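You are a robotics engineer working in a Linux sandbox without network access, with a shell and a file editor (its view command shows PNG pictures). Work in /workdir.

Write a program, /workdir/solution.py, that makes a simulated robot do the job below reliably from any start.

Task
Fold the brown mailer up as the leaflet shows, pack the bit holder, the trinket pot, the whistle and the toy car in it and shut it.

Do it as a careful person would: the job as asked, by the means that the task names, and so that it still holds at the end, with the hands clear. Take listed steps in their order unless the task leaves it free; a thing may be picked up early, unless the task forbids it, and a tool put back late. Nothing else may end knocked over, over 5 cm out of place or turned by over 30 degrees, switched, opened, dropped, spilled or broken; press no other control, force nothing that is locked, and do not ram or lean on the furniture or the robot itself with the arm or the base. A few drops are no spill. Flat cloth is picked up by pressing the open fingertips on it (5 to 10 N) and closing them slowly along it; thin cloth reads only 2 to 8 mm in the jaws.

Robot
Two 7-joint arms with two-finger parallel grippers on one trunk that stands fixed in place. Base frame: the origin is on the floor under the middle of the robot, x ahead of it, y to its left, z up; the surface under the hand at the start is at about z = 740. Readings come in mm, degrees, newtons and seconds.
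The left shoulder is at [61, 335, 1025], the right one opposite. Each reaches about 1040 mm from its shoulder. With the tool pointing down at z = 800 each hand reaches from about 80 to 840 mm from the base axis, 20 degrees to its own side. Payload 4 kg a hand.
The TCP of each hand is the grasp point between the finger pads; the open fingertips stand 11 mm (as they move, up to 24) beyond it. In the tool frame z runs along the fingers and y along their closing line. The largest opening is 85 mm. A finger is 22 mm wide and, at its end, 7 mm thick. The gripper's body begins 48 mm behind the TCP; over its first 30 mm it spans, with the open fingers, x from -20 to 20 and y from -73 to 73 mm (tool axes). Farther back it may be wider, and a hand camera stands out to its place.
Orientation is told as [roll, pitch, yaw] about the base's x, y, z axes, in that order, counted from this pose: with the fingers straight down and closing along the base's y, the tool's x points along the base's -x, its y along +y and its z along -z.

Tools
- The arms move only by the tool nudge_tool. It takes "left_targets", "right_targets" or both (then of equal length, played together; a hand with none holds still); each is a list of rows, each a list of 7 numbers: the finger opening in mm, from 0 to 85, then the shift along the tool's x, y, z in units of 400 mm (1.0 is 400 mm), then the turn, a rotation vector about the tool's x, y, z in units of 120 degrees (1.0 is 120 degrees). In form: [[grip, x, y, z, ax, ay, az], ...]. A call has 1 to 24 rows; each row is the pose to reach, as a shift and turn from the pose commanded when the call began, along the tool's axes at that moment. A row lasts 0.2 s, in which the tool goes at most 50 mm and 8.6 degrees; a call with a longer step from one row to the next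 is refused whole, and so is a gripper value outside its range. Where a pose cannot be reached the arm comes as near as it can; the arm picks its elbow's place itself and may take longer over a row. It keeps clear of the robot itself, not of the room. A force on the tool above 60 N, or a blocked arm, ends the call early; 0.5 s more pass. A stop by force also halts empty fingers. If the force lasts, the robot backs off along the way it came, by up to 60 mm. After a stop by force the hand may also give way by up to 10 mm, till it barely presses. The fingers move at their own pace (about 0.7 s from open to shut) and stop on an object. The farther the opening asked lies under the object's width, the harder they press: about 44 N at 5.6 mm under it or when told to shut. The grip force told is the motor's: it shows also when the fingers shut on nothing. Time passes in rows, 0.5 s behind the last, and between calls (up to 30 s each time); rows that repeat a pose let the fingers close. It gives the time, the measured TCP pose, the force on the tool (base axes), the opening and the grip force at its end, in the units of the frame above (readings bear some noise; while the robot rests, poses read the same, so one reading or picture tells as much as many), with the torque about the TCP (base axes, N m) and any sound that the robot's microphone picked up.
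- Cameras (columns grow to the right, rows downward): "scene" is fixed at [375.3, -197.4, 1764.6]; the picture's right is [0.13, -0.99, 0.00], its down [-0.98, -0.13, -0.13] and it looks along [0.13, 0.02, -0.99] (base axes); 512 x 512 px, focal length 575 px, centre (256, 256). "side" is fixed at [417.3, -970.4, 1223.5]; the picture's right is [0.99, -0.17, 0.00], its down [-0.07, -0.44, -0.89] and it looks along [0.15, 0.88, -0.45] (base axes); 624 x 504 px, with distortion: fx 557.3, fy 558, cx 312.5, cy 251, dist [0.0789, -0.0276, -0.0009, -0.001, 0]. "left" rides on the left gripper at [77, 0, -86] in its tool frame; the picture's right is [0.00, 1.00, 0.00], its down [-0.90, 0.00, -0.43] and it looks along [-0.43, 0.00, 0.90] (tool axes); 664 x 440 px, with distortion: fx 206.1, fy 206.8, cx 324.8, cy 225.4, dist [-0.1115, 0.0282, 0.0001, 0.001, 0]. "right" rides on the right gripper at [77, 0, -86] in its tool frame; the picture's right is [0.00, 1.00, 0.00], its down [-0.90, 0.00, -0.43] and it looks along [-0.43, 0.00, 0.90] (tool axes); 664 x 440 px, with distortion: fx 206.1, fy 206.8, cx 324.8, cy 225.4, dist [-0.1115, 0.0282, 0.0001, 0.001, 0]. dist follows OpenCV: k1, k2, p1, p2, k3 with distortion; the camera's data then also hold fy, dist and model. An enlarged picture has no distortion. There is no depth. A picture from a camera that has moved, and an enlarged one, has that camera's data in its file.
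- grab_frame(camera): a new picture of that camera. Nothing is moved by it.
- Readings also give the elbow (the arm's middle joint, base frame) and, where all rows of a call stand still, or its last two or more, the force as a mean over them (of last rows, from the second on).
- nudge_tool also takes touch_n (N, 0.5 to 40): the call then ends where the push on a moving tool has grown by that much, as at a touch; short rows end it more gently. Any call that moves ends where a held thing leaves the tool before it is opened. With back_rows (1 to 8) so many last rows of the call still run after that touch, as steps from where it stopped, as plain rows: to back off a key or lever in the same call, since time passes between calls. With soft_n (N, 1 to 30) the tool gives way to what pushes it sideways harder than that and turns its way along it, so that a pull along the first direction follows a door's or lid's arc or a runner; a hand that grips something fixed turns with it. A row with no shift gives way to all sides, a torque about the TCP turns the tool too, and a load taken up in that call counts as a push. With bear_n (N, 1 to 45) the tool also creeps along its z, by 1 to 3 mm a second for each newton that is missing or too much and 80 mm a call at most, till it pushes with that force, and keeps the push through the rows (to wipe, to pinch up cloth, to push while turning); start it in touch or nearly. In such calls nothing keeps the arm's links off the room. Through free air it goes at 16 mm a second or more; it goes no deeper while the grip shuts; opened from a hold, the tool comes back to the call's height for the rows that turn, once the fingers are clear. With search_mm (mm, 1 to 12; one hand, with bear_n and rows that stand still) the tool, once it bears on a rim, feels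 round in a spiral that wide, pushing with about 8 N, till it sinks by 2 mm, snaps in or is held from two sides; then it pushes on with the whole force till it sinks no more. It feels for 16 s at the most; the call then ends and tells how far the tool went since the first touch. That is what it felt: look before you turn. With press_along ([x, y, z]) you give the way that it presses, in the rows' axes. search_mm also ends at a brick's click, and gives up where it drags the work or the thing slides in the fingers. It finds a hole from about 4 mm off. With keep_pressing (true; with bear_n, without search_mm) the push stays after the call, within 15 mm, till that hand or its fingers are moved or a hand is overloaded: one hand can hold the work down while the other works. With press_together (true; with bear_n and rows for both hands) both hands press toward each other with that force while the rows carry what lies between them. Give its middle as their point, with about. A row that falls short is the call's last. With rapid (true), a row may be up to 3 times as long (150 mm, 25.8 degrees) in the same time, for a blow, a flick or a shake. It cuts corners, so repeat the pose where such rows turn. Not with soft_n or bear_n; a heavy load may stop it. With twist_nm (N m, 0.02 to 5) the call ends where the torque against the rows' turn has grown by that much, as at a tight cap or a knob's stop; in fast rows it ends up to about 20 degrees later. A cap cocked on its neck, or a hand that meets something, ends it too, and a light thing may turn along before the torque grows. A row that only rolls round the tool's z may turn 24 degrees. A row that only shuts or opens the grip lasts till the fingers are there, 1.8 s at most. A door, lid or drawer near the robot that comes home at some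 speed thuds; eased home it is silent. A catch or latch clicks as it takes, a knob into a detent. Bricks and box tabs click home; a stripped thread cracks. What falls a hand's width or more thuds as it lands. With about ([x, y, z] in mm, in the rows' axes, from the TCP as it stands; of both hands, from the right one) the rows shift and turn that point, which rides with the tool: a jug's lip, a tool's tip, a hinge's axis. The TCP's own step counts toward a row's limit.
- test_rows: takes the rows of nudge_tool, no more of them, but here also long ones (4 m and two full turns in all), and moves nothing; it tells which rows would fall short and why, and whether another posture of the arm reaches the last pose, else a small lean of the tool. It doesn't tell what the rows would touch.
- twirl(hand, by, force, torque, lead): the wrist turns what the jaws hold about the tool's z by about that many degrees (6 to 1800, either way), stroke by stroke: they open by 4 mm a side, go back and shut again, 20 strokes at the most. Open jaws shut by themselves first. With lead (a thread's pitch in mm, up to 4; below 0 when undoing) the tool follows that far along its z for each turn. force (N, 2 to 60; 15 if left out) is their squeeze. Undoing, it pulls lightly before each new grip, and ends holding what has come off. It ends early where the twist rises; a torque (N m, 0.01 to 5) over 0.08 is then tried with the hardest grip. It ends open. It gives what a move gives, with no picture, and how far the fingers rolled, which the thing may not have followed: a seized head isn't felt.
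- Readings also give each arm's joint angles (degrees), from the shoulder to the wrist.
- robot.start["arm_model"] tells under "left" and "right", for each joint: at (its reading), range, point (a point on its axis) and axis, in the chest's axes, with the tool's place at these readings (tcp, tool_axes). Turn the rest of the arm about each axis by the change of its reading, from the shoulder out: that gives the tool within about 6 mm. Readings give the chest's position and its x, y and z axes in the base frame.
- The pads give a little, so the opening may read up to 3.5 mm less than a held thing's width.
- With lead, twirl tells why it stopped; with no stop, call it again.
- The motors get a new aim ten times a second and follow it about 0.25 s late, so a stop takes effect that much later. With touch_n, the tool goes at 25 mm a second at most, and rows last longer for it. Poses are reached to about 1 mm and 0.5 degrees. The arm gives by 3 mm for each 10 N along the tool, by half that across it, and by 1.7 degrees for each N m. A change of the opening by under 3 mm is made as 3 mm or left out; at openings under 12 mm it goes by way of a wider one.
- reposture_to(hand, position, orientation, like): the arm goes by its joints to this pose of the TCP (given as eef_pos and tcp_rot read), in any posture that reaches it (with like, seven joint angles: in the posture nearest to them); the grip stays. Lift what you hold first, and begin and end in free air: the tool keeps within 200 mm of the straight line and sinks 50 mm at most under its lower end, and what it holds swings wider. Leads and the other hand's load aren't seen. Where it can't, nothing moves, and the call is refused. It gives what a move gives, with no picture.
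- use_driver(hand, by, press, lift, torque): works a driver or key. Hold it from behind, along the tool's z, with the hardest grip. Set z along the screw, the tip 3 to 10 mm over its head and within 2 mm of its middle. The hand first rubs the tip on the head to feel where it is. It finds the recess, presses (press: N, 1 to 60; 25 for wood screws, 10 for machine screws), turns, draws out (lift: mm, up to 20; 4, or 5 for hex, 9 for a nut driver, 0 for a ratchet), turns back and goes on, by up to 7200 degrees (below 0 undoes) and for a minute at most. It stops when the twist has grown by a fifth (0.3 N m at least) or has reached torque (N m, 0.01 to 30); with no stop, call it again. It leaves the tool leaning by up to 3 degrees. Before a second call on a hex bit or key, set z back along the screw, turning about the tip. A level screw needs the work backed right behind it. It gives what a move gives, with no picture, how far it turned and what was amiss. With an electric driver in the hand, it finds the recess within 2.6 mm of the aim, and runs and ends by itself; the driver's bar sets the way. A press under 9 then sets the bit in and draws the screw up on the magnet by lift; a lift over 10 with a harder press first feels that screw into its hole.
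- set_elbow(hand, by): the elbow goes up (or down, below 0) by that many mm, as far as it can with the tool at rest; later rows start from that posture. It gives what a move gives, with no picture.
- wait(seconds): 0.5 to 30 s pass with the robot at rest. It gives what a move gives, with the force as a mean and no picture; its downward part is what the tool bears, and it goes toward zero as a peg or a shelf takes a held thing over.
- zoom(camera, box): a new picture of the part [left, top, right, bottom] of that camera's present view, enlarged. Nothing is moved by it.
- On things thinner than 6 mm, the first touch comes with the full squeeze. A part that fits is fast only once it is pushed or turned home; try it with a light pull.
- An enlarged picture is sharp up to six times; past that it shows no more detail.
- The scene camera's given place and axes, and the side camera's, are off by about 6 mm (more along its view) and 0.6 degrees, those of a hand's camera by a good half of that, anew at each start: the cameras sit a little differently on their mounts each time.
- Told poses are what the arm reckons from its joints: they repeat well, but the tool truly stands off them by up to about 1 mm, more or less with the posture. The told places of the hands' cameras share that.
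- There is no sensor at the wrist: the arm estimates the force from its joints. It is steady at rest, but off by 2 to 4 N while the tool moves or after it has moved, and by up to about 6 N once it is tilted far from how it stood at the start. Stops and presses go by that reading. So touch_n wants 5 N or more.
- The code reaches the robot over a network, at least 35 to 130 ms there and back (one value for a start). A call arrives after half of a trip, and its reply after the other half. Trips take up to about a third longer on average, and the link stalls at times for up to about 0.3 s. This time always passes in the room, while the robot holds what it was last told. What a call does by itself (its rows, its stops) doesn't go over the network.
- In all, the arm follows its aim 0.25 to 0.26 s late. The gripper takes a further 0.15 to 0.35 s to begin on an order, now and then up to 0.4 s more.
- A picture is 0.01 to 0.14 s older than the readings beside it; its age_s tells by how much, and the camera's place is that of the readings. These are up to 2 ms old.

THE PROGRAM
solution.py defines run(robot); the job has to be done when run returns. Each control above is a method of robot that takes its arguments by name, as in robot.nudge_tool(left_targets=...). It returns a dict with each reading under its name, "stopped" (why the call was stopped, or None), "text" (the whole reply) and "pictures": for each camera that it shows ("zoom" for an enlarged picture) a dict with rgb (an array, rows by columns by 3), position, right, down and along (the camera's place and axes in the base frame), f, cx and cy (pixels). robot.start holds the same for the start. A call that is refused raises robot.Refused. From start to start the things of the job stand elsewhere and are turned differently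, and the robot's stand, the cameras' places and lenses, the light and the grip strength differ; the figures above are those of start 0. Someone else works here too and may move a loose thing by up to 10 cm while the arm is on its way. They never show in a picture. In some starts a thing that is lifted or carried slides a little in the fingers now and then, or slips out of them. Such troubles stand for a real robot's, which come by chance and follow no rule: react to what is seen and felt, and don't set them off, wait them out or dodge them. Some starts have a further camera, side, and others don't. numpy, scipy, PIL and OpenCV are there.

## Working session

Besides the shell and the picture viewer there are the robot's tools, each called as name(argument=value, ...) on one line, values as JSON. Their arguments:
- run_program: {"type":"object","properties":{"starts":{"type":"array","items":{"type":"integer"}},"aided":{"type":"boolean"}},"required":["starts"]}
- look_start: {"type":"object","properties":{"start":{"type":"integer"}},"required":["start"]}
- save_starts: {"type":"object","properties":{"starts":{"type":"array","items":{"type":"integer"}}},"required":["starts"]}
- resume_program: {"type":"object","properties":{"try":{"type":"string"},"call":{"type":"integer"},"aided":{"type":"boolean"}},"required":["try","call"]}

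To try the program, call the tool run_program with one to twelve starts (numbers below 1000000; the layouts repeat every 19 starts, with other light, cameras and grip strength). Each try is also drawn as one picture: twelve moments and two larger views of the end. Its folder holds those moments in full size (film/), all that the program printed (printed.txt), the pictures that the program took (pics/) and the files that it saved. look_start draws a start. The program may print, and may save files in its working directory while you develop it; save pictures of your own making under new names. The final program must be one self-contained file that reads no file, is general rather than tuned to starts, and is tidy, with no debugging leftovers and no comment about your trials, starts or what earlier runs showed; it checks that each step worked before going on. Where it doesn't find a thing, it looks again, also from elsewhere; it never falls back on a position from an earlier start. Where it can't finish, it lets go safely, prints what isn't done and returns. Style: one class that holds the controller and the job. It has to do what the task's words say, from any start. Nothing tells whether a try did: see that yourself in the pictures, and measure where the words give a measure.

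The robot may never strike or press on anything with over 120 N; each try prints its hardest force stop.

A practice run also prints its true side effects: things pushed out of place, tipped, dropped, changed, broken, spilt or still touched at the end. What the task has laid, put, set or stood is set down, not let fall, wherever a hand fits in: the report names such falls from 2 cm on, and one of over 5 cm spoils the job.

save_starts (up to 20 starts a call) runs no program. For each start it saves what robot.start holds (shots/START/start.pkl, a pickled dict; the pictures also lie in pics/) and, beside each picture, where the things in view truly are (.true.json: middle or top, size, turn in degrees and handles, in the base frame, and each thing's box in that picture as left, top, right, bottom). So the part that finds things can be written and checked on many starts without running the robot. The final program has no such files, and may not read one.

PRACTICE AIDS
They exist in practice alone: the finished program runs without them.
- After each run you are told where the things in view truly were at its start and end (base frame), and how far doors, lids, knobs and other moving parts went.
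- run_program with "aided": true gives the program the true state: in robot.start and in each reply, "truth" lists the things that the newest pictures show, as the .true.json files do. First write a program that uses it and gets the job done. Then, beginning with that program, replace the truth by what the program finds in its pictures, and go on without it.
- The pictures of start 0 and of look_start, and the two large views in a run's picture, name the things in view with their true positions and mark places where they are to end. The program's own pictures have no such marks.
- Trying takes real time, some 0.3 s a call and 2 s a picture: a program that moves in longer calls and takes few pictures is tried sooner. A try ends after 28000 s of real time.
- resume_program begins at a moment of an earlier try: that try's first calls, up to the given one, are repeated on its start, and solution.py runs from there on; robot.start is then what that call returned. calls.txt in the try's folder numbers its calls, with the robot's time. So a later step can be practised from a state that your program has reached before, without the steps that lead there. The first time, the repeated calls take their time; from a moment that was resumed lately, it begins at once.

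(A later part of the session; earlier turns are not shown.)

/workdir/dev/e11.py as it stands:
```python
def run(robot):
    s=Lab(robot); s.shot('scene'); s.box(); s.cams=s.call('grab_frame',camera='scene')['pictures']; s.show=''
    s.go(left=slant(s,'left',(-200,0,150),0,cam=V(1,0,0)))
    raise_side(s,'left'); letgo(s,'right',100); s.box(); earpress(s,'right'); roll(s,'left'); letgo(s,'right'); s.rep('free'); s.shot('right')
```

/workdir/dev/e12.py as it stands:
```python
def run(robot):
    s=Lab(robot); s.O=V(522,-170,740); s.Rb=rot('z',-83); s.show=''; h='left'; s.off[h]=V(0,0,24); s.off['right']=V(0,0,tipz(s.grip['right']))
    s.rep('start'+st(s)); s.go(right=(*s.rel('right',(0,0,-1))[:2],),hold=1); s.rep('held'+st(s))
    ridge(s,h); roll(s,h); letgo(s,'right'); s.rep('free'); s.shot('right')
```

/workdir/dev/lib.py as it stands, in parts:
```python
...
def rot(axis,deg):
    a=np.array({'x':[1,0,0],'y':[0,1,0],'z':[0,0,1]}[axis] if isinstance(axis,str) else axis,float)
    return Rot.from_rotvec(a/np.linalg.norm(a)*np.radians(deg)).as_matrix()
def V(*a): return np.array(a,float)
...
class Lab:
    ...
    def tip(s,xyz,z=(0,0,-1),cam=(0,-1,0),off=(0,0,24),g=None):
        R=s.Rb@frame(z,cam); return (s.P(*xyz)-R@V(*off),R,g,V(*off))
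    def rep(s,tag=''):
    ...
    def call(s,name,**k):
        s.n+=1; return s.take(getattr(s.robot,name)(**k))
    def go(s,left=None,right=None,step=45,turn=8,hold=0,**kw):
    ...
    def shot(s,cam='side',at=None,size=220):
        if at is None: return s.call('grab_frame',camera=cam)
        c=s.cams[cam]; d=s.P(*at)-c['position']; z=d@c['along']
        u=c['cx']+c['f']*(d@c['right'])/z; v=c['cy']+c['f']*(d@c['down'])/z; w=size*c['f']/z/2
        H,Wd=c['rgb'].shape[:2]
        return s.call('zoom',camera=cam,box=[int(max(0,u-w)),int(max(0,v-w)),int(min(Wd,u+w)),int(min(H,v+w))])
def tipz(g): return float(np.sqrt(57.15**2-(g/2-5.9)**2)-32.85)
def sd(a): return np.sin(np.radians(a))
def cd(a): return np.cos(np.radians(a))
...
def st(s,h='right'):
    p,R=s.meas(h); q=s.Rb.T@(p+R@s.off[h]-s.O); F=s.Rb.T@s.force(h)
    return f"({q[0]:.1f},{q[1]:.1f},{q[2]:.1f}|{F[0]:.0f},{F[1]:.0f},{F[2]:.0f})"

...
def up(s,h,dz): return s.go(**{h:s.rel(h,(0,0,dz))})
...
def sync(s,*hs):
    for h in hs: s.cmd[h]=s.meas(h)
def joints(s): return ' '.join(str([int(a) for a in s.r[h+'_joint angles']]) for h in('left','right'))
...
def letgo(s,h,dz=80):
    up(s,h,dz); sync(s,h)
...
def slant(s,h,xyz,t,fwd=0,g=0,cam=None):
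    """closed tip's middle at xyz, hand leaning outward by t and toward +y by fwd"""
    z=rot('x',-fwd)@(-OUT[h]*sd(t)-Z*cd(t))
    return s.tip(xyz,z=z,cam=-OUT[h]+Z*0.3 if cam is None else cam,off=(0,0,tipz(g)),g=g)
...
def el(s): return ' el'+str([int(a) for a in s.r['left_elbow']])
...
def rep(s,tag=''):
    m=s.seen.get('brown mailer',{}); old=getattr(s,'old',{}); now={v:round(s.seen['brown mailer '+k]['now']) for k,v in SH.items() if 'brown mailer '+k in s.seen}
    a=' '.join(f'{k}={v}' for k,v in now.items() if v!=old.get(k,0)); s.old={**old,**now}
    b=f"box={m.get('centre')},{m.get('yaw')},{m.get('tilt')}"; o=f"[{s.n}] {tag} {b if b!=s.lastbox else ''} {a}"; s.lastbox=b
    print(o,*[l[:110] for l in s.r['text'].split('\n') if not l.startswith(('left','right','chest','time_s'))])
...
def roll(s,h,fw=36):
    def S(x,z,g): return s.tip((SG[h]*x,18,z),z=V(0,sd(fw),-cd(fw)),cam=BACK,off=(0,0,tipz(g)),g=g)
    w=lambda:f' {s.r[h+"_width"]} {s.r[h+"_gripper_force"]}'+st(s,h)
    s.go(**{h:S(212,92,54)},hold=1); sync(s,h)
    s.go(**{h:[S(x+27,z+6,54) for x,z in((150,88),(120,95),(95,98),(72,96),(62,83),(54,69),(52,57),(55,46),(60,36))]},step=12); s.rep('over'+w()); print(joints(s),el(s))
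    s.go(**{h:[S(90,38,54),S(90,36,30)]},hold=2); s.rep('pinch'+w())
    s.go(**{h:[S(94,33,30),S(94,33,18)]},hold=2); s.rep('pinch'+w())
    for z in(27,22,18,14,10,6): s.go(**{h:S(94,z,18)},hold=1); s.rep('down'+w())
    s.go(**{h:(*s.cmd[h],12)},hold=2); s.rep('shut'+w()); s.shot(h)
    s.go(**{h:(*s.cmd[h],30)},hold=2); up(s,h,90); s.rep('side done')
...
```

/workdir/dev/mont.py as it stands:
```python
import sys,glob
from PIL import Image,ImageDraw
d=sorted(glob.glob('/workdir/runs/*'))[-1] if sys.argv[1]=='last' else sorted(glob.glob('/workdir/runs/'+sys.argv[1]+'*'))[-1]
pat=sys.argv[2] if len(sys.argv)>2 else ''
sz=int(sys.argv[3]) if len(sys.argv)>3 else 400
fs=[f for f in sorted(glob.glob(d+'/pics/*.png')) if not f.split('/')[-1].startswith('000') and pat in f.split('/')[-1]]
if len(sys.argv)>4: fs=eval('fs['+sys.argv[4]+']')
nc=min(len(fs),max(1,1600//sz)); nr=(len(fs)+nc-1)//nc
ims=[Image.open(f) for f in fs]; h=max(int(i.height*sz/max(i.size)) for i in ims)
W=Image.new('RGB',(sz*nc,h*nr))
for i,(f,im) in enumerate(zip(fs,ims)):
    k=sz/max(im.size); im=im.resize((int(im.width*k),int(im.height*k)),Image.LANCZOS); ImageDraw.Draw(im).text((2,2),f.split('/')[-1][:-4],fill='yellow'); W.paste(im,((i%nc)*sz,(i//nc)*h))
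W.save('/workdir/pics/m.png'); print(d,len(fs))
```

resume_program(try="037_start11", call=94, aided=true)

```text
start 11: the program ran to its end; ended at 247 s after 22 calls; force stops 0; side effects: none; picture: runs/047_start11/film.png
truly, at the start (base frame, mm): brown mailer middle [428.0, -128.0, 741.0], turned -88.0 degrees; bit holder middle [482.0, 169.0, 753.0], turned -90.0 degrees; brown mailer inside top [432.0, -128.0, 743.0], turned -88.0 degrees; trinket pot middle [580.0, 148.0, 753.0], turned -83.0 degrees; whistle middle [531.0, 188.0, 752.0], turned -98.0 degrees; toy car middle [641.0, 170.0, 754.0], turned -87.0 degrees; order tray middle [556.0, 170.0, 746.0], turned -93.0 degrees; brown mailer right back ear middle [522.0, -246.0, 741.0], turned to 0.0 degrees (shut 90.0, open 0.0); brown mailer right outer wall middle [433.0, -255.0, 741.0], turned to 0.0 degrees (shut 90.0, open 0.0); brown mailer right wall top middle [435.0, -287.0, 741.0], turned to 0.0 degrees (shut 90.0, open 0.0); brown mailer back wall middle [518.0, -124.0, 741.0], turned to -0.0 degrees (shut 90.0, open 0.0); brown mailer right inner wall middle [436.0, -319.0, 741.0], turned to 0.0 degrees (shut 90.0, open 0.0); brown mailer right lid wing middle [613.0, -228.0, 741.0], turned to 0.0 degrees (shut 90.0, open 0.0); brown mailer left inner wall middle [419.0, 64.0, 741.0], turned to 0.0 degrees (shut 90.0, open 0.0); brown mailer lid middle [607.0, -120.0, 741.0], turned to -0.0 degrees (shut 90.0, open 0.0); brown mailer right front ear middle [344.0, -254.0, 741.0], turned to 0.0 degrees (shut 90.0, open 0.0)
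truly, at the end (base frame, mm): brown mailer middle [522.0, -166.0, 741.0], turned -84.0 degrees; bit holder middle [482.0, 169.0, 753.0], turned -90.0 degrees; brown mailer inside top [526.0, -166.0, 743.0], turned -84.0 degrees; trinket pot middle [580.0, 148.0, 753.0], turned -83.0 degrees; whistle middle [531.0, 188.0, 752.0], turned -98.0 degrees; toy car middle [641.0, 170.0, 754.0], turned -87.0 degrees; brown mailer left inner wall middle [509.0, -55.0, 808.0], turned to 73.5 degrees (shut 90.0, open 0.0); brown mailer left wall top middle [506.0, -31.0, 790.0], turned to 23.5 degrees (shut 90.0, open 0.0); brown mailer left front ear middle [469.0, -71.0, 774.0], turned to 76.9 degrees (shut 90.0, open 0.0); brown mailer left back ear middle [553.0, -60.0, 775.0], turned to 75.2 degrees (shut 90.0, open 0.0); brown mailer left outer wall middle [509.0, -50.0, 764.0], turned to 50.9 degrees (shut 90.0, open 0.0); brown mailer right lid wing middle [640.0, -262.0, 851.0], turned to 1.1 degrees (shut 90.0, open 0.0); brown mailer left lid wing middle [616.0, -47.0, 851.0], turned to 0.3 degrees (shut 90.0, open 0.0); brown mailer right back ear middle [579.0, -268.0, 775.0], turned to 63.4 degrees (shut 90.0, open 0.0); brown mailer right front ear middle [491.0, -276.0, 774.0], turned to 66.5 degrees (shut 90.0, open 0.0); brown mailer front wall middle [454.0, -174.0, 770.0], turned to 77.2 degrees (shut 90.0, open 0.0)
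truly, parts that move: brown mailer right back ear turns from 90 (shut) to 0 (open) degrees: 0 at the start, 0 to 76.7 on the way, 63.4 at the end; brown mailer right outer wall turns from 90 (shut) to 0 (open) degrees: 0 at the start, 0 to 1.1 on the way, 1.1 at the end; brown mailer right wall top turns from 90 (shut) to 0 (open) degrees: 0 at the start, 0 to 0 on the way, 0 at the end; brown mailer back wall turns from 90 (shut) to 0 (open) degrees: -0 at the start, -0 to 86.1 on the way, 86.1 at the end; brown mailer right inner wall turns from 90 (shut) to 0 (open) degrees: 0 at the start, 0 to 0 on the way, -0 at the end; brown mailer right lid wing turns from 90 (shut) to 0 (open) degrees: 0 at the start, 0 to 1.1 on the way, 1.1 at the end; brown mailer left inner wall turns from 90 (shut) to 0 (open) degrees: 0 at the start, 0 to 132.2 on the way, 73.5 at the end; brown mailer lid turns from 90 (shut) to 0 (open) degrees: -0 at the start, -0 to -0 on the way, -0 at the end
[0] start(104.3,0.8,53.9|0,1,7) box=[522.0, -170.0, 741.0],-83.0,0 B=86 RBe=73 RFe=75 Rw=1 Lo=37 Lt=6 Li=35
[1] held(104.3,0.7,53.8|1,1,7)  
[3] up(-100.7,-3.3,67.2|-7,-1,2) box=[522.0, -172.0, 741.0],-83.0,0 LBe=90 RBe=74 LFe=90 RFe=76 Lo=90 Lt=9
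[64, 46, 37, 90, -39, 41, -19] [-5, 40, -19, 98, 18, 44, 74]  el[199, 57, 1314]
[4] ridge(-100.0,-2.3,65.3|-8,-2,8) box=[523.0, -174.0, 741.0],-83.0,0 RBe=75 RFe=77 Lt=13 Li=40
[5] ridge(-97.9,-1.7,64.6|-11,-1,12) box=[523.0, -175.0, 741.0],-83.0,0 RBe=76 Lt=17 Li=44
[6] ridge(-95.8,-0.8,64.1|-11,-2,16) box=[524.0, -177.0, 741.0],-83.0,0 RBe=77 RFe=79 Lt=20 Li=46
[7] ridge(-94.5,-0.8,63.3|-10,-3,22)  Lt=26
[9] off  LFe=85 Lo=50 Lt=12 Li=35
[11] over 51.8 0.2(-77.5,-3.5,52.4|-2,1,4)  LFe=90 Lo=90 Lt=33 Li=80
[12] pinch 44.2 0.3(-78.2,-4.6,43.2|0,-1,4)  Lt=30 Li=101
[13] pinch 34.6 0.9(-84.1,-3.4,32.4|2,1,2)  LBe=89 LFe=89 Lo=88 Lt=29 Li=119
[14] pinch 23.0 1.3(-88.6,-4.0,26.3|3,-2,2) box=[523.0, -174.0, 741.0],-83.0,0 LBe=90 RBe=73 LFe=90 RFe=76 Lo=90 Lt=30 Li=132
[15] pinch 17.6 9.0(-93.9,-3.7,25.3|2,-0,3) box=[522.0, -167.0, 741.0],-84.0,0 RBe=64 RFe=68 Lt=34 Li=131
[16] shut 13.4 11.0(-95.3,-3.9,24.2|-2,-2,5)  Lt=45 Li=127
[17] down 12.5 8.6(-96.2,-3.5,22.7|-3,-3,12)  Lt=50 Li=124
[18] open  LBe=89 LFe=89 Lo=88 Lt=36 Li=112
[20] side done box=[522.0, -166.0, 743.0],-84.0,1 LFe=85 Lo=51 Lt=24 Li=74 Ro=1
[21] free box=[522.0, -166.0, 741.0],-84.0,0 F=77 LBe=75 RBe=63 LFe=77 RFe=66
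```

```bash
cd /workdir; cat >> dev/lib.py <<'EOF'
def ridge(s,h):
    S=lambda x,z,t:slant(s,h,(SG[h]*x,-4,z),t,-5)
    s.go(**{h:S(195,80,40)},hold=1); sync(s,h)
    s.go(**{h:[S(175,55,40),S(152,47,40),S(137,57,40),S(117,65,40),S(99,68,40),S(98,66,25)]},step=12); s.rep('up'+st(s,h)); print(joints(s),el(s))
    for a in((97,62,12),(96,57,8),(94,52,8),(93,48,8)): s.go(**{h:S(*a)},hold=1); s.rep('ridge'+st(s,h))
    s.call('wait',seconds=4); s.go(**{h:[S(95,62,8),S(102,70,8),S(130,75,8),S(170,80,8)]},step=15); s.rep('off')
EOF
cat dev/lib.py dev/e12.py > solution.py
```

```text
(no output)
```

resume_program(try="037_start11", call=94, aided=true)

```text
start 11: the program ran to its end; ended at 252 s after 22 calls; force stops 0; side effects: none; picture: runs/048_start11/film.png
truly, at the start (base frame, mm): brown mailer middle [428.0, -128.0, 741.0], turned -88.0 degrees; bit holder middle [482.0, 169.0, 753.0], turned -90.0 degrees; brown mailer inside top [432.0, -128.0, 743.0], turned -88.0 degrees; trinket pot middle [580.0, 148.0, 753.0], turned -83.0 degrees; whistle middle [531.0, 188.0, 752.0], turned -98.0 degrees; toy car middle [641.0, 170.0, 754.0], turned -87.0 degrees; order tray middle [556.0, 170.0, 746.0], turned -93.0 degrees; brown mailer right back ear middle [522.0, -246.0, 741.0], turned to 0.0 degrees (shut 90.0, open 0.0); brown mailer right outer wall middle [433.0, -255.0, 741.0], turned to 0.0 degrees (shut 90.0, open 0.0); brown mailer right wall top middle [435.0, -287.0, 741.0], turned to 0.0 degrees (shut 90.0, open 0.0); brown mailer back wall middle [518.0, -124.0, 741.0], turned to -0.0 degrees (shut 90.0, open 0.0); brown mailer right inner wall middle [436.0, -319.0, 741.0], turned to 0.0 degrees (shut 90.0, open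 0.0); brown mailer right lid wing middle [613.0, -228.0, 741.0], turned to 0.0 degrees (shut 90.0, open 0.0); brown mailer left inner wall middle [419.0, 64.0, 741.0], turned to 0.0 degrees (shut 90.0, open 0.0); brown mailer lid middle [607.0, -120.0, 741.0], turned to -0.0 degrees (shut 90.0, open 0.0); brown mailer right front ear middle [344.0, -254.0, 741.0], turned to 0.0 degrees (shut 90.0, open 0.0)
truly, at the end (base frame, mm): brown mailer middle [522.0, -180.0, 741.0], turned -82.0 degrees; bit holder middle [482.0, 169.0, 753.0], turned -90.0 degrees; brown mailer inside top [526.0, -180.0, 743.0], turned -82.0 degrees; trinket pot middle [580.0, 148.0, 753.0], turned -83.0 degrees; whistle middle [531.0, 188.0, 752.0], turned -98.0 degrees; toy car middle [641.0, 170.0, 754.0], turned -87.0 degrees; brown mailer left inner wall middle [508.0, -72.0, 810.0], turned to 35.5 degrees (shut 90.0, open 0.0); brown mailer left wall top middle [505.0, -48.0, 790.0], turned to 57.2 degrees (shut 90.0, open 0.0); brown mailer left front ear middle [468.0, -86.0, 774.0], turned to 77.0 degrees (shut 90.0, open 0.0); brown mailer left outer wall middle [507.0, -65.0, 764.0], turned to 51.0 degrees (shut 90.0, open 0.0); brown mailer left back ear middle [552.0, -74.0, 775.0], turned to 75.2 degrees (shut 90.0, open 0.0); brown mailer left lid wing middle [614.0, -59.0, 851.0], turned to 0.3 degrees (shut 90.0, open 0.0); brown mailer right lid wing middle [642.0, -274.0, 851.0], turned to 1.1 degrees (shut 90.0, open 0.0); brown mailer right front ear middle [494.0, -287.0, 774.0], turned to 75.0 degrees (shut 90.0, open 0.0); brown mailer right back ear middle [579.0, -276.0, 775.0], turned to 73.7 degrees (shut 90.0, open 0.0); brown mailer lid middle [628.0, -166.0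, 850.0], turned to -14.3 degrees (shut 90.0, open 0.0)
truly, parts that move: brown mailer right back ear turns from 90 (shut) to 0 (open) degrees: 0 at the start, 0 to 82.1 on the way, 73.7 at the end; brown mailer right outer wall turns from 90 (shut) to 0 (open) degrees: 0 at the start, 0 to 0.1 on the way, 0 at the end; brown mailer right wall top turns from 90 (shut) to 0 (open) degrees: 0 at the start, 0 to 0 on the way, 0 at the end; brown mailer back wall turns from 90 (shut) to 0 (open) degrees: -0 at the start, -0 to 86.3 on the way, 86.3 at the end; brown mailer right inner wall turns from 90 (shut) to 0 (open) degrees: 0 at the start, 0 to 0 on the way, -0 at the end; brown mailer right lid wing turns from 90 (shut) to 0 (open) degrees: 0 at the start, 0 to 1.1 on the way, 1.1 at the end; brown mailer left inner wall turns from 90 (shut) to 0 (open) degrees: 0 at the start, 0 to 60.2 on the way, 35.5 at the end; brown mailer lid turns from 90 (shut) to 0 (open) degrees: -0 at the start, -14.3 to -0 on the way, -14.3 at the end
[0] start(104.3,0.8,53.9|0,1,7) box=[522.0, -170.0, 741.0],-83.0,0 B=86 RBe=73 RFe=75 Rw=1 Lo=37 Lt=6 Li=35
[1] held(104.3,0.7,53.8|0,1,7)  
[3] up(-98.1,-4.7,68.3|-6,-2,1)  LBe=90 LFe=90 Lo=90 Lt=11 Li=45
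[40, 40, 10, 98, -49, 30, 90] [-5, 40, -19, 98, 18, 44, 74]  el[274, 155, 1343]
[4] ridge(-96.5,-4.0,67.3|-6,-2,7)  Lt=18 Li=58
[5] ridge(-95.2,-4.3,66.5|-7,-3,14)  Lt=26 Li=57
[6] ridge(-92.5,-4.2,64.4|-6,-5,16)  Lt=53 Li=42
[7] ridge(-90.8,-4.2,61.6|-5,-4,19)  Lt=80 Li=36
[9] off  LFe=83 Lo=51 Lt=46
[11] over 54.4 5.3(-80.2,-3.4,55.6|-6,-1,12)  LFe=90 Lo=90 Lt=67 Li=37
[12] pinch 49.3 4.4(-82.8,-1.6,46.8|-9,2,10) box=[524.0, -179.0, 741.0],-83.0,0 RBe=82 RFe=83 Lt=80 Li=50
[13] pinch 45.1 8.3(-85.9,-1.6,38.3|-6,0,10) box=[523.0, -182.0, 741.0],-83.0,0 RFe=84 Lt=98 Li=60
[14] pinch 46.1 8.7(-85.7,-1.2,36.4|0,2,17)  
[15] pinch 46.1 9.1(-85.8,-1.1,35.9|6,4,17)  
[16] shut 46.1 9.0(-85.9,-1.1,35.8|5,3,20)  
[17] down 49.6 9.7(-85.7,-0.5,31.0|6,3,21)  Lt=99
[18] open  LBe=89 LFe=89 Lo=88 Lt=90 Li=55
[20] side done box=[523.0, -180.0, 741.0],-82.0,0 RBe=80 LFe=85 RFe=82 Lo=51 Lt=57 Li=36
[21] free box=[522.0, -180.0, 741.0],-82.0,0 LBe=75 RBe=74 LFe=77 RFe=75 lid=-14
```

```bash
cd /workdir; cat > dev/e12.py <<'EOF'
def run(robot):
    s=Lab(robot); s.O=V(522,-170,740); s.Rb=rot('z',-83); s.show=''; s.cams=s.call('grab_frame',camera='side')['pictures']
    s.shot('side',(-90,0,60),260); s.rep('side'); s.shot('left'); s.rep('left'); s.shot('right'); s.rep('right'); s.shot('scene'); s.rep('scene')
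EOF
cat dev/lib.py dev/e12.py > solution.py
```

```text
(no output)
```

resume_program(try="048_start11", call=105, aided=true)

```text
start 11: the program ran to its end; ended at 239 s after 5 calls; force stops 0; side effects: order box right front ear is still touched; order box right back ear is still touched; order box left roll is still touched; order box left inner is still touched; picture: runs/049_start11/film.png
truly, at the start (base frame, mm): brown mailer middle [428.0, -128.0, 741.0], turned -88.0 degrees; bit holder middle [482.0, 169.0, 753.0], turned -90.0 degrees; brown mailer inside top [432.0, -128.0, 743.0], turned -88.0 degrees; trinket pot middle [580.0, 148.0, 753.0], turned -83.0 degrees; whistle middle [531.0, 188.0, 752.0], turned -98.0 degrees; toy car middle [641.0, 170.0, 754.0], turned -87.0 degrees; order tray middle [556.0, 170.0, 746.0], turned -93.0 degrees; brown mailer right back ear middle [522.0, -246.0, 741.0], turned to 0.0 degrees (shut 90.0, open 0.0); brown mailer right outer wall middle [433.0, -255.0, 741.0], turned to 0.0 degrees (shut 90.0, open 0.0); brown mailer right wall top middle [435.0, -287.0, 741.0], turned to 0.0 degrees (shut 90.0, open 0.0); brown mailer back wall middle [518.0, -124.0, 741.0], turned to -0.0 degrees (shut 90.0, open 0.0); brown mailer right inner wall middle [436.0, -319.0, 741.0], turned to 0.0 degrees (shut 90.0, open 0.0); brown mailer right lid wing middle [613.0, -228.0, 741.0], turned to 0.0 degrees (shut 90.0, open 0.0); brown mailer left inner wall middle [419.0, 64.0, 741.0], turned to 0.0 degrees (shut 90.0, open 0.0); brown mailer lid middle [607.0, -120.0, 741.0], turned to -0.0 degrees (shut 90.0, open 0.0); brown mailer right front ear middle [344.0, -254.0, 741.0], turned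 to 0.0 degrees (shut 90.0, open 0.0)
truly, at the end (base frame, mm): brown mailer middle [522.0, -170.0, 741.0], turned -83.0 degrees; bit holder middle [482.0, 169.0, 753.0], turned -90.0 degrees; brown mailer inside top [526.0, -170.0, 743.0], turned -83.0 degrees; trinket pot middle [580.0, 148.0, 753.0], turned -83.0 degrees; whistle middle [531.0, 188.0, 752.0], turned -98.0 degrees; toy car middle [641.0, 170.0, 754.0], turned -87.0 degrees; brown mailer left wall top middle [511.0, -77.0, 801.0], turned to 68.2 degrees (shut 90.0, open 0.0); brown mailer left inner wall middle [515.0, -107.0, 794.0], turned to 37.6 degrees (shut 90.0, open 0.0); brown mailer left outer wall middle [511.0, -73.0, 771.0], turned to 90.5 degrees (shut 90.0, open 0.0); brown mailer left front ear middle [475.0, -81.0, 771.0], turned to 90.1 degrees (shut 90.0, open 0.0); brown mailer right back ear middle [571.0, -268.0, 771.0], turned to 73.3 degrees (shut 90.0, open 0.0); brown mailer right front ear middle [497.0, -276.0, 771.0], turned to 74.6 degrees (shut 90.0, open 0.0); brown mailer left back ear middle [547.0, -72.0, 771.0], turned to 90.1 degrees (shut 90.0, open 0.0); brown mailer right outer wall middle [537.0, -297.0, 742.0], turned to 0.1 degrees (shut 90.0, open 0.0); brown mailer right wall top middle [541.0, -329.0, 742.0], turned to 0.0 degrees (shut 90.0, open 0.0); brown mailer right lid wing middle [617.0, -268.0, 858.0], turned to 1.1 degrees (shut 90.0, open 0.0)
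truly, parts that move: brown mailer right back ear turns from 90 (shut) to 0 (open) degrees: 0 at the start, -3.7 to 128.5 on the way, 73.3 at the end; brown mailer right outer wall turns from 90 (shut) to 0 (open) degrees: 0 at the start, 0 to 0.1 on the way, 0.1 at the end; brown mailer right wall top turns from 90 (shut) to 0 (open) degrees: 0 at the start, 0 to 0.1 on the way, 0 at the end; brown mailer back wall turns from 90 (shut) to 0 (open) degrees: -0 at the start, -0 to 136.4 on the way, 86.3 at the end; brown mailer right inner wall turns from 90 (shut) to 0 (open) degrees: 0 at the start, 0 to 0 on the way, -0 at the end; brown mailer right lid wing turns from 90 (shut) to 0 (open) degrees: 0 at the start, -10.9 to 66.6 on the way, 1.1 at the end; brown mailer left inner wall turns from 90 (shut) to 0 (open) degrees: 0 at the start, 0 to 65.2 on the way, 37.6 at the end; brown mailer lid turns from 90 (shut) to 0 (open) degrees: -0 at the start, -31.1 to 3.8 on the way, -14.2 at the end
[2] side box=[522.0, -170.0, 741.0],-83.0,0 LBe=90 RBe=73 LFe=90 RFe=75 Rw=1 Lo=90 Lt=68 Li=38
[3] left  
[4] right  
[5] scene
```

```bash
cd /workdir; python3 dev/mont.py last "" 780 1:3
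```

```text
/workdir/runs/049_start11 2
```

View /workdir/pics/m.png

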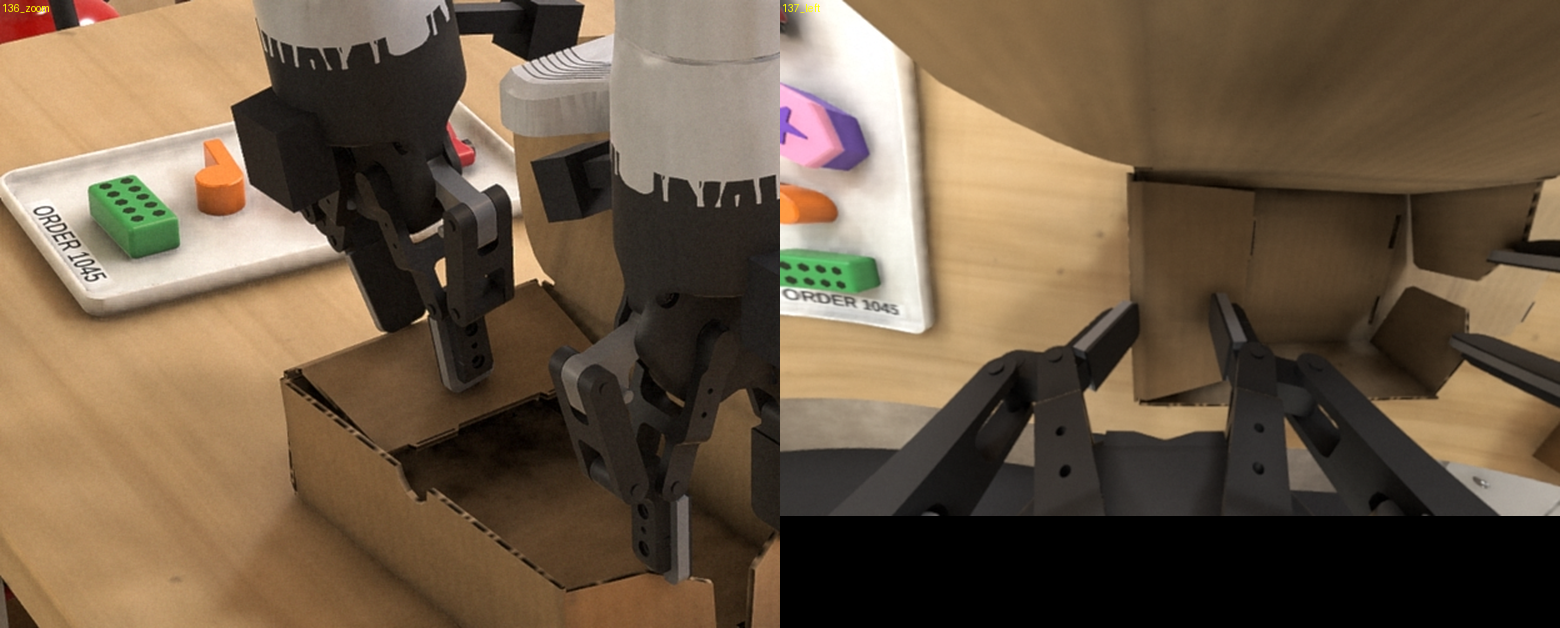

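```bash
cd /workdir; cat >> dev/lib.py <<'EOF'
def roll(s,h,fw=10):
    def S(x,z,g): return s.tip((SG[h]*(x+g/2),-4,z),z=V(0,sd(fw),-cd(fw)),cam=BACK,off=(0,0,tipz(g)),g=g)
    w=lambda:f' {s.r[h+"_width"]} {s.r[h+"_gripper_force"]}'+st(s,h)
    s.go(**{h:[S(165,80,76),S(150,77,76)]},hold=1)
    s.go(**{h:[S(x,z,76) for x,z in((124,77),(92,76),(70,70),(57,60),(54,49))]},step=12); s.rep('over'+w())
    s.go(**{h:[S(54.5,48,g) for g in(70,64,58,52,48)]},step=4,hold=1); s.rep('narrow'+w())
    for A in((205,212),(220,230),(240,250),(258,265)):
        s.go(**{h:[S(91.4+38*cd(a),60.5+38*sd(a),10-38*cd(a)) for a in A]},step=4,hold=1); s.rep('pinch'+w())
    s.go(**{h:S(90,21,9)},hold=2); s.rep('shut'+w())
    s.go(**{h:S(90,15,9)},hold=2); s.rep('down'+w()); s.shot('side',(-90,0,60),260)
    s.go(**{h:(*s.cmd[h],50)},hold=2); s.rep('open'); up(s,h,90); s.rep('side done')
EOF
cat > dev/e12.py <<'EOF'
def run(robot):
    s=Lab(robot); s.O=V(522,-170,740); s.Rb=rot('z',-83); s.show=''; h='left'; s.off[h]=V(0,0,24); s.cams=s.call('grab_frame',camera='side')['pictures']
    roll(s,h); letgo(s,'right'); s.rep('free'); s.shot('side',(-90,0,60),260)
EOF
cat dev/lib.py dev/e12.py > solution.py
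```

```text
(no output)
```

resume_program(try="048_start11", call=103, aided=true)

```text
start 11: the program ran to its end; ended at 253 s after 15 calls; force stops 0; side effects: none; picture: runs/050_start11/film.png
truly, at the start (base frame, mm): brown mailer middle [428.0, -128.0, 741.0], turned -88.0 degrees; bit holder middle [482.0, 169.0, 753.0], turned -90.0 degrees; brown mailer inside top [432.0, -128.0, 743.0], turned -88.0 degrees; trinket pot middle [580.0, 148.0, 753.0], turned -83.0 degrees; whistle middle [531.0, 188.0, 752.0], turned -98.0 degrees; toy car middle [641.0, 170.0, 754.0], turned -87.0 degrees; order tray middle [556.0, 170.0, 746.0], turned -93.0 degrees; brown mailer right back ear middle [522.0, -246.0, 741.0], turned to 0.0 degrees (shut 90.0, open 0.0); brown mailer right outer wall middle [433.0, -255.0, 741.0], turned to 0.0 degrees (shut 90.0, open 0.0); brown mailer right wall top middle [435.0, -287.0, 741.0], turned to 0.0 degrees (shut 90.0, open 0.0); brown mailer back wall middle [518.0, -124.0, 741.0], turned to -0.0 degrees (shut 90.0, open 0.0); brown mailer right inner wall middle [436.0, -319.0, 741.0], turned to 0.0 degrees (shut 90.0, open 0.0); brown mailer right lid wing middle [613.0, -228.0, 741.0], turned to 0.0 degrees (shut 90.0, open 0.0); brown mailer left inner wall middle [419.0, 64.0, 741.0], turned to 0.0 degrees (shut 90.0, open 0.0); brown mailer lid middle [607.0, -120.0, 741.0], turned to -0.0 degrees (shut 90.0, open 0.0); brown mailer right front ear middle [344.0, -254.0, 741.0], turned to 0.0 degrees (shut 90.0, open 0.0)
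truly, at the end (base frame, mm): brown mailer middle [522.0, -167.0, 741.0], turned -84.0 degrees; bit holder middle [482.0, 169.0, 753.0], turned -90.0 degrees; brown mailer inside top [526.0, -166.0, 743.0], turned -84.0 degrees; trinket pot middle [580.0, 148.0, 753.0], turned -83.0 degrees; whistle middle [531.0, 188.0, 752.0], turned -98.0 degrees; toy car middle [641.0, 170.0, 754.0], turned -87.0 degrees; brown mailer left inner wall middle [510.0, -58.0, 808.0], turned to 47.0 degrees (shut 90.0, open 0.0); brown mailer left wall top middle [508.0, -33.0, 790.0], turned to 50.4 degrees (shut 90.0, open 0.0); brown mailer left front ear middle [470.0, -71.0, 774.0], turned to 76.9 degrees (shut 90.0, open 0.0); brown mailer left outer wall middle [510.0, -51.0, 764.0], turned to 50.8 degrees (shut 90.0, open 0.0); brown mailer left back ear middle [554.0, -61.0, 775.0], turned to 75.1 degrees (shut 90.0, open 0.0); brown mailer right lid wing middle [640.0, -263.0, 851.0], turned to 1.1 degrees (shut 90.0, open 0.0); brown mailer left lid wing middle [617.0, -47.0, 851.0], turned to 0.3 degrees (shut 90.0, open 0.0); brown mailer right back ear middle [578.0, -267.0, 775.0], turned to 67.7 degrees (shut 90.0, open 0.0); brown mailer right front ear middle [491.0, -275.0, 774.0], turned to 69.3 degrees (shut 90.0, open 0.0); brown mailer front wall middle [455.0, -174.0, 770.0], turned to 77.2 degrees (shut 90.0, open 0.0)
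truly, parts that move: brown mailer right back ear turns from 90 (shut) to 0 (open) degrees: 0 at the start, 0 to 73.3 on the way, 67.7 at the end; brown mailer right outer wall turns from 90 (shut) to 0 (open) degrees: 0 at the start, 0 to 0.3 on the way, 0.3 at the end; brown mailer right wall top turns from 90 (shut) to 0 (open) degrees: 0 at the start, 0 to 0 on the way, 0 at the end; brown mailer back wall turns from 90 (shut) to 0 (open) degrees: -0 at the start, -0 to 86.3 on the way, 86.3 at the end; brown mailer right inner wall turns from 90 (shut) to 0 (open) degrees: 0 at the start, 0 to 0 on the way, -0 at the end; brown mailer right lid wing turns from 90 (shut) to 0 (open) degrees: 0 at the start, 0 to 1.1 on the way, 1.1 at the end; brown mailer left inner wall turns from 90 (shut) to 0 (open) degrees: 0 at the start, 0 to 83.8 on the way, 47 at the end; brown mailer lid turns from 90 (shut) to 0 (open) degrees: -0 at the start, -0 to -0 on the way, -0 at the end
[3] over 76.5 0.2(-91.6,-4.9,48.9|-1,-0,2) box=[522.0, -170.0, 741.0],-83.0,0 LBe=89 RBe=73 LFe=88 RFe=75 Rw=1 Lo=82 Lt=68 Li=48
[4] narrow 47.7 1.0(-78.6,-3.9,47.9|-2,-0,0)  LFe=89 RFe=74 Lo=87 Lt=66 Li=50
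[5] pinch 41.6 0.2(-80.6,-4.2,40.9|0,1,1)  Lo=88 Lt=74 Li=52
[6] pinch 34.9 0.3(-84.4,-4.4,31.4|0,0,1)  Lo=87 Lt=84 Li=59
[7] pinch 22.7 0.8(-89.4,-4.7,25.4|2,1,2)  Lo=89 Lt=93 Li=67
[8] pinch 19.2 13.9(-93.2,-4.2,24.7|3,-1,3) box=[522.0, -168.0, 741.0],-83.0,0 LBe=90 RBe=69 RFe=71 Lt=87 Li=78
[9] shut 18.2 26.2(-93.7,-4.0,24.7|1,-3,5)  RFe=70 Lt=84 Li=83
[10] down 17.9 25.8(-93.7,-4.0,24.7|-2,-5,14)  Lt=83 Li=84
[12] open box=[522.0, -167.0, 741.0],-84.0,0 LBe=89 RBe=68 Lo=87 Lt=76 Li=67
[13] side done box=[522.0, -167.0, 742.0],-84.0,0 LFe=84 RFe=69 Lo=51 Lt=50 Li=47
[14] free box=[522.0, -167.0, 741.0],-84.0,0 F=77 LBe=75 LFe=77
```

```bash
cd /workdir; cat > dev/e12.py <<'EOF'
def run(robot):
    s=Lab(robot); s.O=V(522,-170,740); s.Rb=rot('z',-83); s.show=''; h='left'; s.off[h]=V(0,0,24); s.cams=s.call('grab_frame',camera='side')['pictures']; fw=10
    def S(x,z,g): return s.tip((SG[h]*(x+g/2),-4,z),z=V(0,sd(fw),-cd(fw)),cam=BACK,off=(0,0,tipz(g)),g=g)
    w=lambda:f' {s.r[h+"_width"]} {s.r[h+"_gripper_force"]}'+st(s,h)
    s.go(left=[S(74,20,28),S(71,12,31),S(70,10,31)],step=4,hold=1); s.rep('low'+w())
    for x in(76,82,87,91): s.go(left=S(x,10.5,100-x),step=2,hold=1); s.rep('pinch'+w())
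    s.go(left=S(95,10.5,0),hold=2); s.rep('shut'+w()); s.shot('side',(-90,0,60),260)
    s.go(**{h:(*s.cmd[h],50)},hold=2); s.rep('open'); up(s,h,90); s.rep('side done')
    letgo(s,'right'); s.rep('free'); s.shot('side',(-90,0,60),260)
EOF
cat dev/lib.py dev/e12.py > solution.py
```

```text
(no output)
```

resume_program(try="050_start11", call=110, aided=true)

```text
start 11: the program ran to its end; ended at 262 s after 12 calls; force stops 0; side effects: none; picture: runs/051_start11/film.png
truly, at the start (base frame, mm): brown mailer middle [428.0, -128.0, 741.0], turned -88.0 degrees; bit holder middle [482.0, 169.0, 753.0], turned -90.0 degrees; brown mailer inside top [432.0, -128.0, 743.0], turned -88.0 degrees; trinket pot middle [580.0, 148.0, 753.0], turned -83.0 degrees; whistle middle [531.0, 188.0, 752.0], turned -98.0 degrees; toy car middle [641.0, 170.0, 754.0], turned -87.0 degrees; order tray middle [556.0, 170.0, 746.0], turned -93.0 degrees; brown mailer right back ear middle [522.0, -246.0, 741.0], turned to 0.0 degrees (shut 90.0, open 0.0); brown mailer right outer wall middle [433.0, -255.0, 741.0], turned to 0.0 degrees (shut 90.0, open 0.0); brown mailer right wall top middle [435.0, -287.0, 741.0], turned to 0.0 degrees (shut 90.0, open 0.0); brown mailer back wall middle [518.0, -124.0, 741.0], turned to -0.0 degrees (shut 90.0, open 0.0); brown mailer right inner wall middle [436.0, -319.0, 741.0], turned to 0.0 degrees (shut 90.0, open 0.0); brown mailer right lid wing middle [613.0, -228.0, 741.0], turned to 0.0 degrees (shut 90.0, open 0.0); brown mailer left inner wall middle [419.0, 64.0, 741.0], turned to 0.0 degrees (shut 90.0, open 0.0); brown mailer lid middle [607.0, -120.0, 741.0], turned to -0.0 degrees (shut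 90.0, open 0.0); brown mailer right front ear middle [344.0, -254.0, 741.0], turned to 0.0 degrees (shut 90.0, open 0.0)
truly, at the end (base frame, mm): brown mailer middle [522.0, -169.0, 741.0], turned -83.0 degrees; bit holder middle [482.0, 169.0, 753.0], turned -90.0 degrees; brown mailer inside top [526.0, -168.0, 743.0], turned -83.0 degrees; trinket pot middle [580.0, 148.0, 753.0], turned -83.0 degrees; whistle middle [531.0, 188.0, 752.0], turned -98.0 degrees; toy car middle [641.0, 170.0, 754.0], turned -87.0 degrees; brown mailer left wall top middle [511.0, -74.0, 800.0], turned to 75.1 degrees (shut 90.0, open 0.0); brown mailer right lid wing middle [615.0, -267.0, 858.0], turned to 1.1 degrees (shut 90.0, open 0.0); brown mailer left lid wing middle [590.0, -52.0, 858.0], turned to 0.3 degrees (shut 90.0, open 0.0); brown mailer left inner wall middle [511.0, -78.0, 773.0], turned to 104.0 degrees (shut 90.0, open 0.0); brown mailer left outer wall middle [510.0, -71.0, 771.0], turned to 89.7 degrees (shut 90.0, open 0.0); brown mailer left front ear middle [474.0, -78.0, 771.0], turned to 89.5 degrees (shut 90.0, open 0.0); brown mailer left back ear middle [546.0, -70.0, 770.0], turned to 89.5 degrees (shut 90.0, open 0.0); brown mailer right back ear middle [570.0, -268.0, 770.0], turned to 70.0 degrees (shut 90.0, open 0.0); brown mailer right front ear middle [496.0, -276.0, 771.0], turned to 71.7 degrees (shut 90.0, open 0.0); brown mailer lid middle [602.0, -159.0, 857.0], turned to -14.3 degrees (shut 90.0, open 0.0)
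truly, parts that move: brown mailer right back ear turns from 90 (shut) to 0 (open) degrees: 0 at the start, 0 to 73.3 on the way, 70 at the end; brown mailer right outer wall turns from 90 (shut) to 0 (open) degrees: 0 at the start, 0 to 0.4 on the way, 0.4 at the end; brown mailer right wall top turns from 90 (shut) to 0 (open) degrees: 0 at the start, 0 to 0 on the way, 0 at the end; brown mailer back wall turns from 90 (shut) to 0 (open) degrees: -0 at the start, -0 to -0 on the way, -0 at the end; brown mailer right inner wall turns from 90 (shut) to 0 (open) degrees: 0 at the start, 0 to 0 on the way, -0 at the end; brown mailer right lid wing turns from 90 (shut) to 0 (open) degrees: 0 at the start, 0 to 1.1 on the way, 1.1 at the end; brown mailer left inner wall turns from 90 (shut) to 0 (open) degrees: 0 at the start, 0 to 108.8 on the way, 104 at the end; brown mailer lid turns from 90 (shut) to 0 (open) degrees: -0 at the start, -14.3 to -0 on the way, -14.3 at the end
[2] low 31.7 0.7(-86.0,-3.5,9.4|-1,1,2) box=[522.0, -170.0, 741.0],-83.0,0 F=86 RBe=73 LFe=89 RFe=74 Rw=1 Lo=89 Lt=96 Li=62
[3] pinch 25.9 5.0(-87.6,-3.9,9.8|2,0,-0) box=[522.0, -169.0, 742.0],-83.0,0 RBe=72 Lt=93 Li=69
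[4] pinch 20.5 4.6(-91.2,-3.4,9.8|0,0,-0)  RBe=71 RFe=73 Lt=80 Li=88
[5] pinch 16.6 10.1(-93.3,-3.5,10.4|1,0,0) box=[522.0, -168.0, 742.0],-83.0,0 LFe=90 RFe=72 Lt=74 Li=98
[6] pinch 9.6 7.7(-96.3,-3.3,10.5|-1,-0,-0) box=[522.0, -169.0, 741.0],-83.0,0 F=87 RBe=70 Lo=90 Lt=71 Li=109
[7] shut 9.6 7.4(-96.2,-3.4,10.7|-3,-0,2)  Lt=72 Li=108
[9] open box=[522.0, -169.0, 742.0],-83.0,0 LBe=90 Lt=74 Li=105
[10] side done box=[522.0, -169.0, 741.0],-83.0,0 Lt=75 Li=104
[11] free  lid=-14
```

```bash
cd /workdir; cat > dev/e12.py <<'EOF'
def run(robot):
    s=Lab(robot); s.O=V(522,-169,740); s.Rb=rot('z',-83); s.show=''; h='left'; s.off[h]=V(0,0,24); s.cams=s.call('grab_frame',camera='side')['pictures']
    S=lambda x,z,t=8:slant(s,h,(SG[h]*x,-4,z),t,-5)
    s.go(left=S(94,85),hold=2)
    for z in(64,61,58,55,52,49): s.go(left=S(94,z),hold=1); s.rep('ridge'+st(s,h))
    print(list(s.r.keys())); up(s,h,80); s.rep('off'); s.shot('scene'); s.rep('scene'); s.shot('left'); s.rep('left'); s.shot('side',(0,0,60),360)
EOF
cat dev/lib.py dev/e12.py > solution.py; tail -2 runs/051_start11/calls.txt
```

```text
121 261.6 s nudge_tool
122 261.8 s zoom
```

resume_program(try="051_start11", call=122, aided=true)

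```text
start 11: the program ran to its end; ended at 273 s after 12 calls; force stops 0; side effects: none; picture: runs/052_start11/film.png
truly, at the start (base frame, mm): brown mailer middle [428.0, -128.0, 741.0], turned -88.0 degrees; bit holder middle [482.0, 169.0, 753.0], turned -90.0 degrees; brown mailer inside top [432.0, -128.0, 743.0], turned -88.0 degrees; trinket pot middle [580.0, 148.0, 753.0], turned -83.0 degrees; whistle middle [531.0, 188.0, 752.0], turned -98.0 degrees; toy car middle [641.0, 170.0, 754.0], turned -87.0 degrees; order tray middle [556.0, 170.0, 746.0], turned -93.0 degrees; brown mailer right back ear middle [522.0, -246.0, 741.0], turned to 0.0 degrees (shut 90.0, open 0.0); brown mailer right outer wall middle [433.0, -255.0, 741.0], turned to 0.0 degrees (shut 90.0, open 0.0); brown mailer right wall top middle [435.0, -287.0, 741.0], turned to 0.0 degrees (shut 90.0, open 0.0); brown mailer back wall middle [518.0, -124.0, 741.0], turned to -0.0 degrees (shut 90.0, open 0.0); brown mailer right inner wall middle [436.0, -319.0, 741.0], turned to 0.0 degrees (shut 90.0, open 0.0); brown mailer right lid wing middle [613.0, -228.0, 741.0], turned to 0.0 degrees (shut 90.0, open 0.0); brown mailer left inner wall middle [419.0, 64.0, 741.0], turned to 0.0 degrees (shut 90.0, open 0.0); brown mailer lid middle [607.0, -120.0, 741.0], turned to -0.0 degrees (shut 90.0, open 0.0); brown mailer right front ear middle [344.0, -254.0, 741.0], turned to 0.0 degrees (shut 90.0, open 0.0)
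truly, at the end (base frame, mm): brown mailer middle [522.0, -169.0, 741.0], turned -83.0 degrees; bit holder middle [482.0, 169.0, 753.0], turned -90.0 degrees; brown mailer inside top [526.0, -168.0, 743.0], turned -83.0 degrees; trinket pot middle [580.0, 148.0, 753.0], turned -83.0 degrees; whistle middle [531.0, 188.0, 752.0], turned -98.0 degrees; toy car middle [641.0, 170.0, 754.0], turned -87.0 degrees; brown mailer right lid wing middle [615.0, -267.0, 858.0], turned to 1.1 degrees (shut 90.0, open 0.0); brown mailer left wall top middle [511.0, -74.0, 800.0], turned to 81.7 degrees (shut 90.0, open 0.0); brown mailer left lid wing middle [590.0, -52.0, 858.0], turned to 0.3 degrees (shut 90.0, open 0.0); brown mailer left inner wall middle [511.0, -78.0, 772.0], turned to 97.5 degrees (shut 90.0, open 0.0); brown mailer left outer wall middle [510.0, -71.0, 771.0], turned to 89.6 degrees (shut 90.0, open 0.0); brown mailer left front ear middle [475.0, -78.0, 770.0], turned to 89.5 degrees (shut 90.0, open 0.0); brown mailer right back ear middle [571.0, -268.0, 770.0], turned to 70.0 degrees (shut 90.0, open 0.0); brown mailer right front ear middle [497.0, -276.0, 770.0], turned to 71.7 degrees (shut 90.0, open 0.0); brown mailer left back ear middle [546.0, -70.0, 770.0], turned to 89.5 degrees (shut 90.0, open 0.0); brown mailer lid middle [603.0, -159.0, 857.0], turned to -14.3 degrees (shut 90.0, open 0.0)
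truly, parts that move: brown mailer right back ear turns from 90 (shut) to 0 (open) degrees: 0 at the start, 0 to 72.7 on the way, 70 at the end; brown mailer right outer wall turns from 90 (shut) to 0 (open) degrees: 0 at the start, 0 to 0.4 on the way, 0.2 at the end; brown mailer right wall top turns from 90 (shut) to 0 (open) degrees: 0 at the start, 0 to 0 on the way, 0 at the end; brown mailer back wall turns from 90 (shut) to 0 (open) degrees: -0 at the start, -0 to -0 on the way, -0 at the end; brown mailer right inner wall turns from 90 (shut) to 0 (open) degrees: 0 at the start, 0 to 0 on the way, 0 at the end; brown mailer right lid wing turns from 90 (shut) to 0 (open) degrees: 0 at the start, 0 to 1.1 on the way, 1.1 at the end; brown mailer left inner wall turns from 90 (shut) to 0 (open) degrees: 0 at the start, 0 to 108.8 on the way, 97.5 at the end; brown mailer lid turns from 90 (shut) to 0 (open) degrees: -0 at the start, -14.3 to -0 on the way, -14.3 at the end
[3] ridge(-94.1,-3.8,63.8|-1,-1,-0) box=[522.0, -169.0, 741.0],-83.0,0 F=84 LBe=90 RBe=70 LFe=90 RFe=72 Rw=1 Lo=90 Lt=75 Li=104
[4] ridge(-93.7,-3.8,62.3|-2,-1,3)  Lt=76 Li=103
[5] ridge(-93.6,-3.8,61.9|-2,-2,7)  Lt=79 Li=100
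[6] ridge(-92.6,-3.8,61.7|-3,-3,11)  F=87 Lt=80 Li=99 heard: click, click
[7] ridge(-92.4,-3.7,61.5|-5,-4,16)  F=88
[8] ridge(-92.3,-3.7,61.5|-6,-5,20)  Lt=82 Li=98
['stopped', 'text', 'time_s', 'left_eef_pos', 'left_tcp_rot', 'left_contact_force', 'left_ft_torque', 'left_width', 'left_gripper_force', 'left_joint angles', 'left_elbow', 'right_eef_pos', 'right_tcp_rot', 'right_contact_force', 'right_ft_torque', 'right_width', 'right_gripper_force', 'right_joint angles', 'right_elbow', "left joints allow a turn about the tool's z of", 'chest position', 'chest axes', 'truth', 'pictures']
[9] off  lid=-14
[10] scene  
[11] left
```

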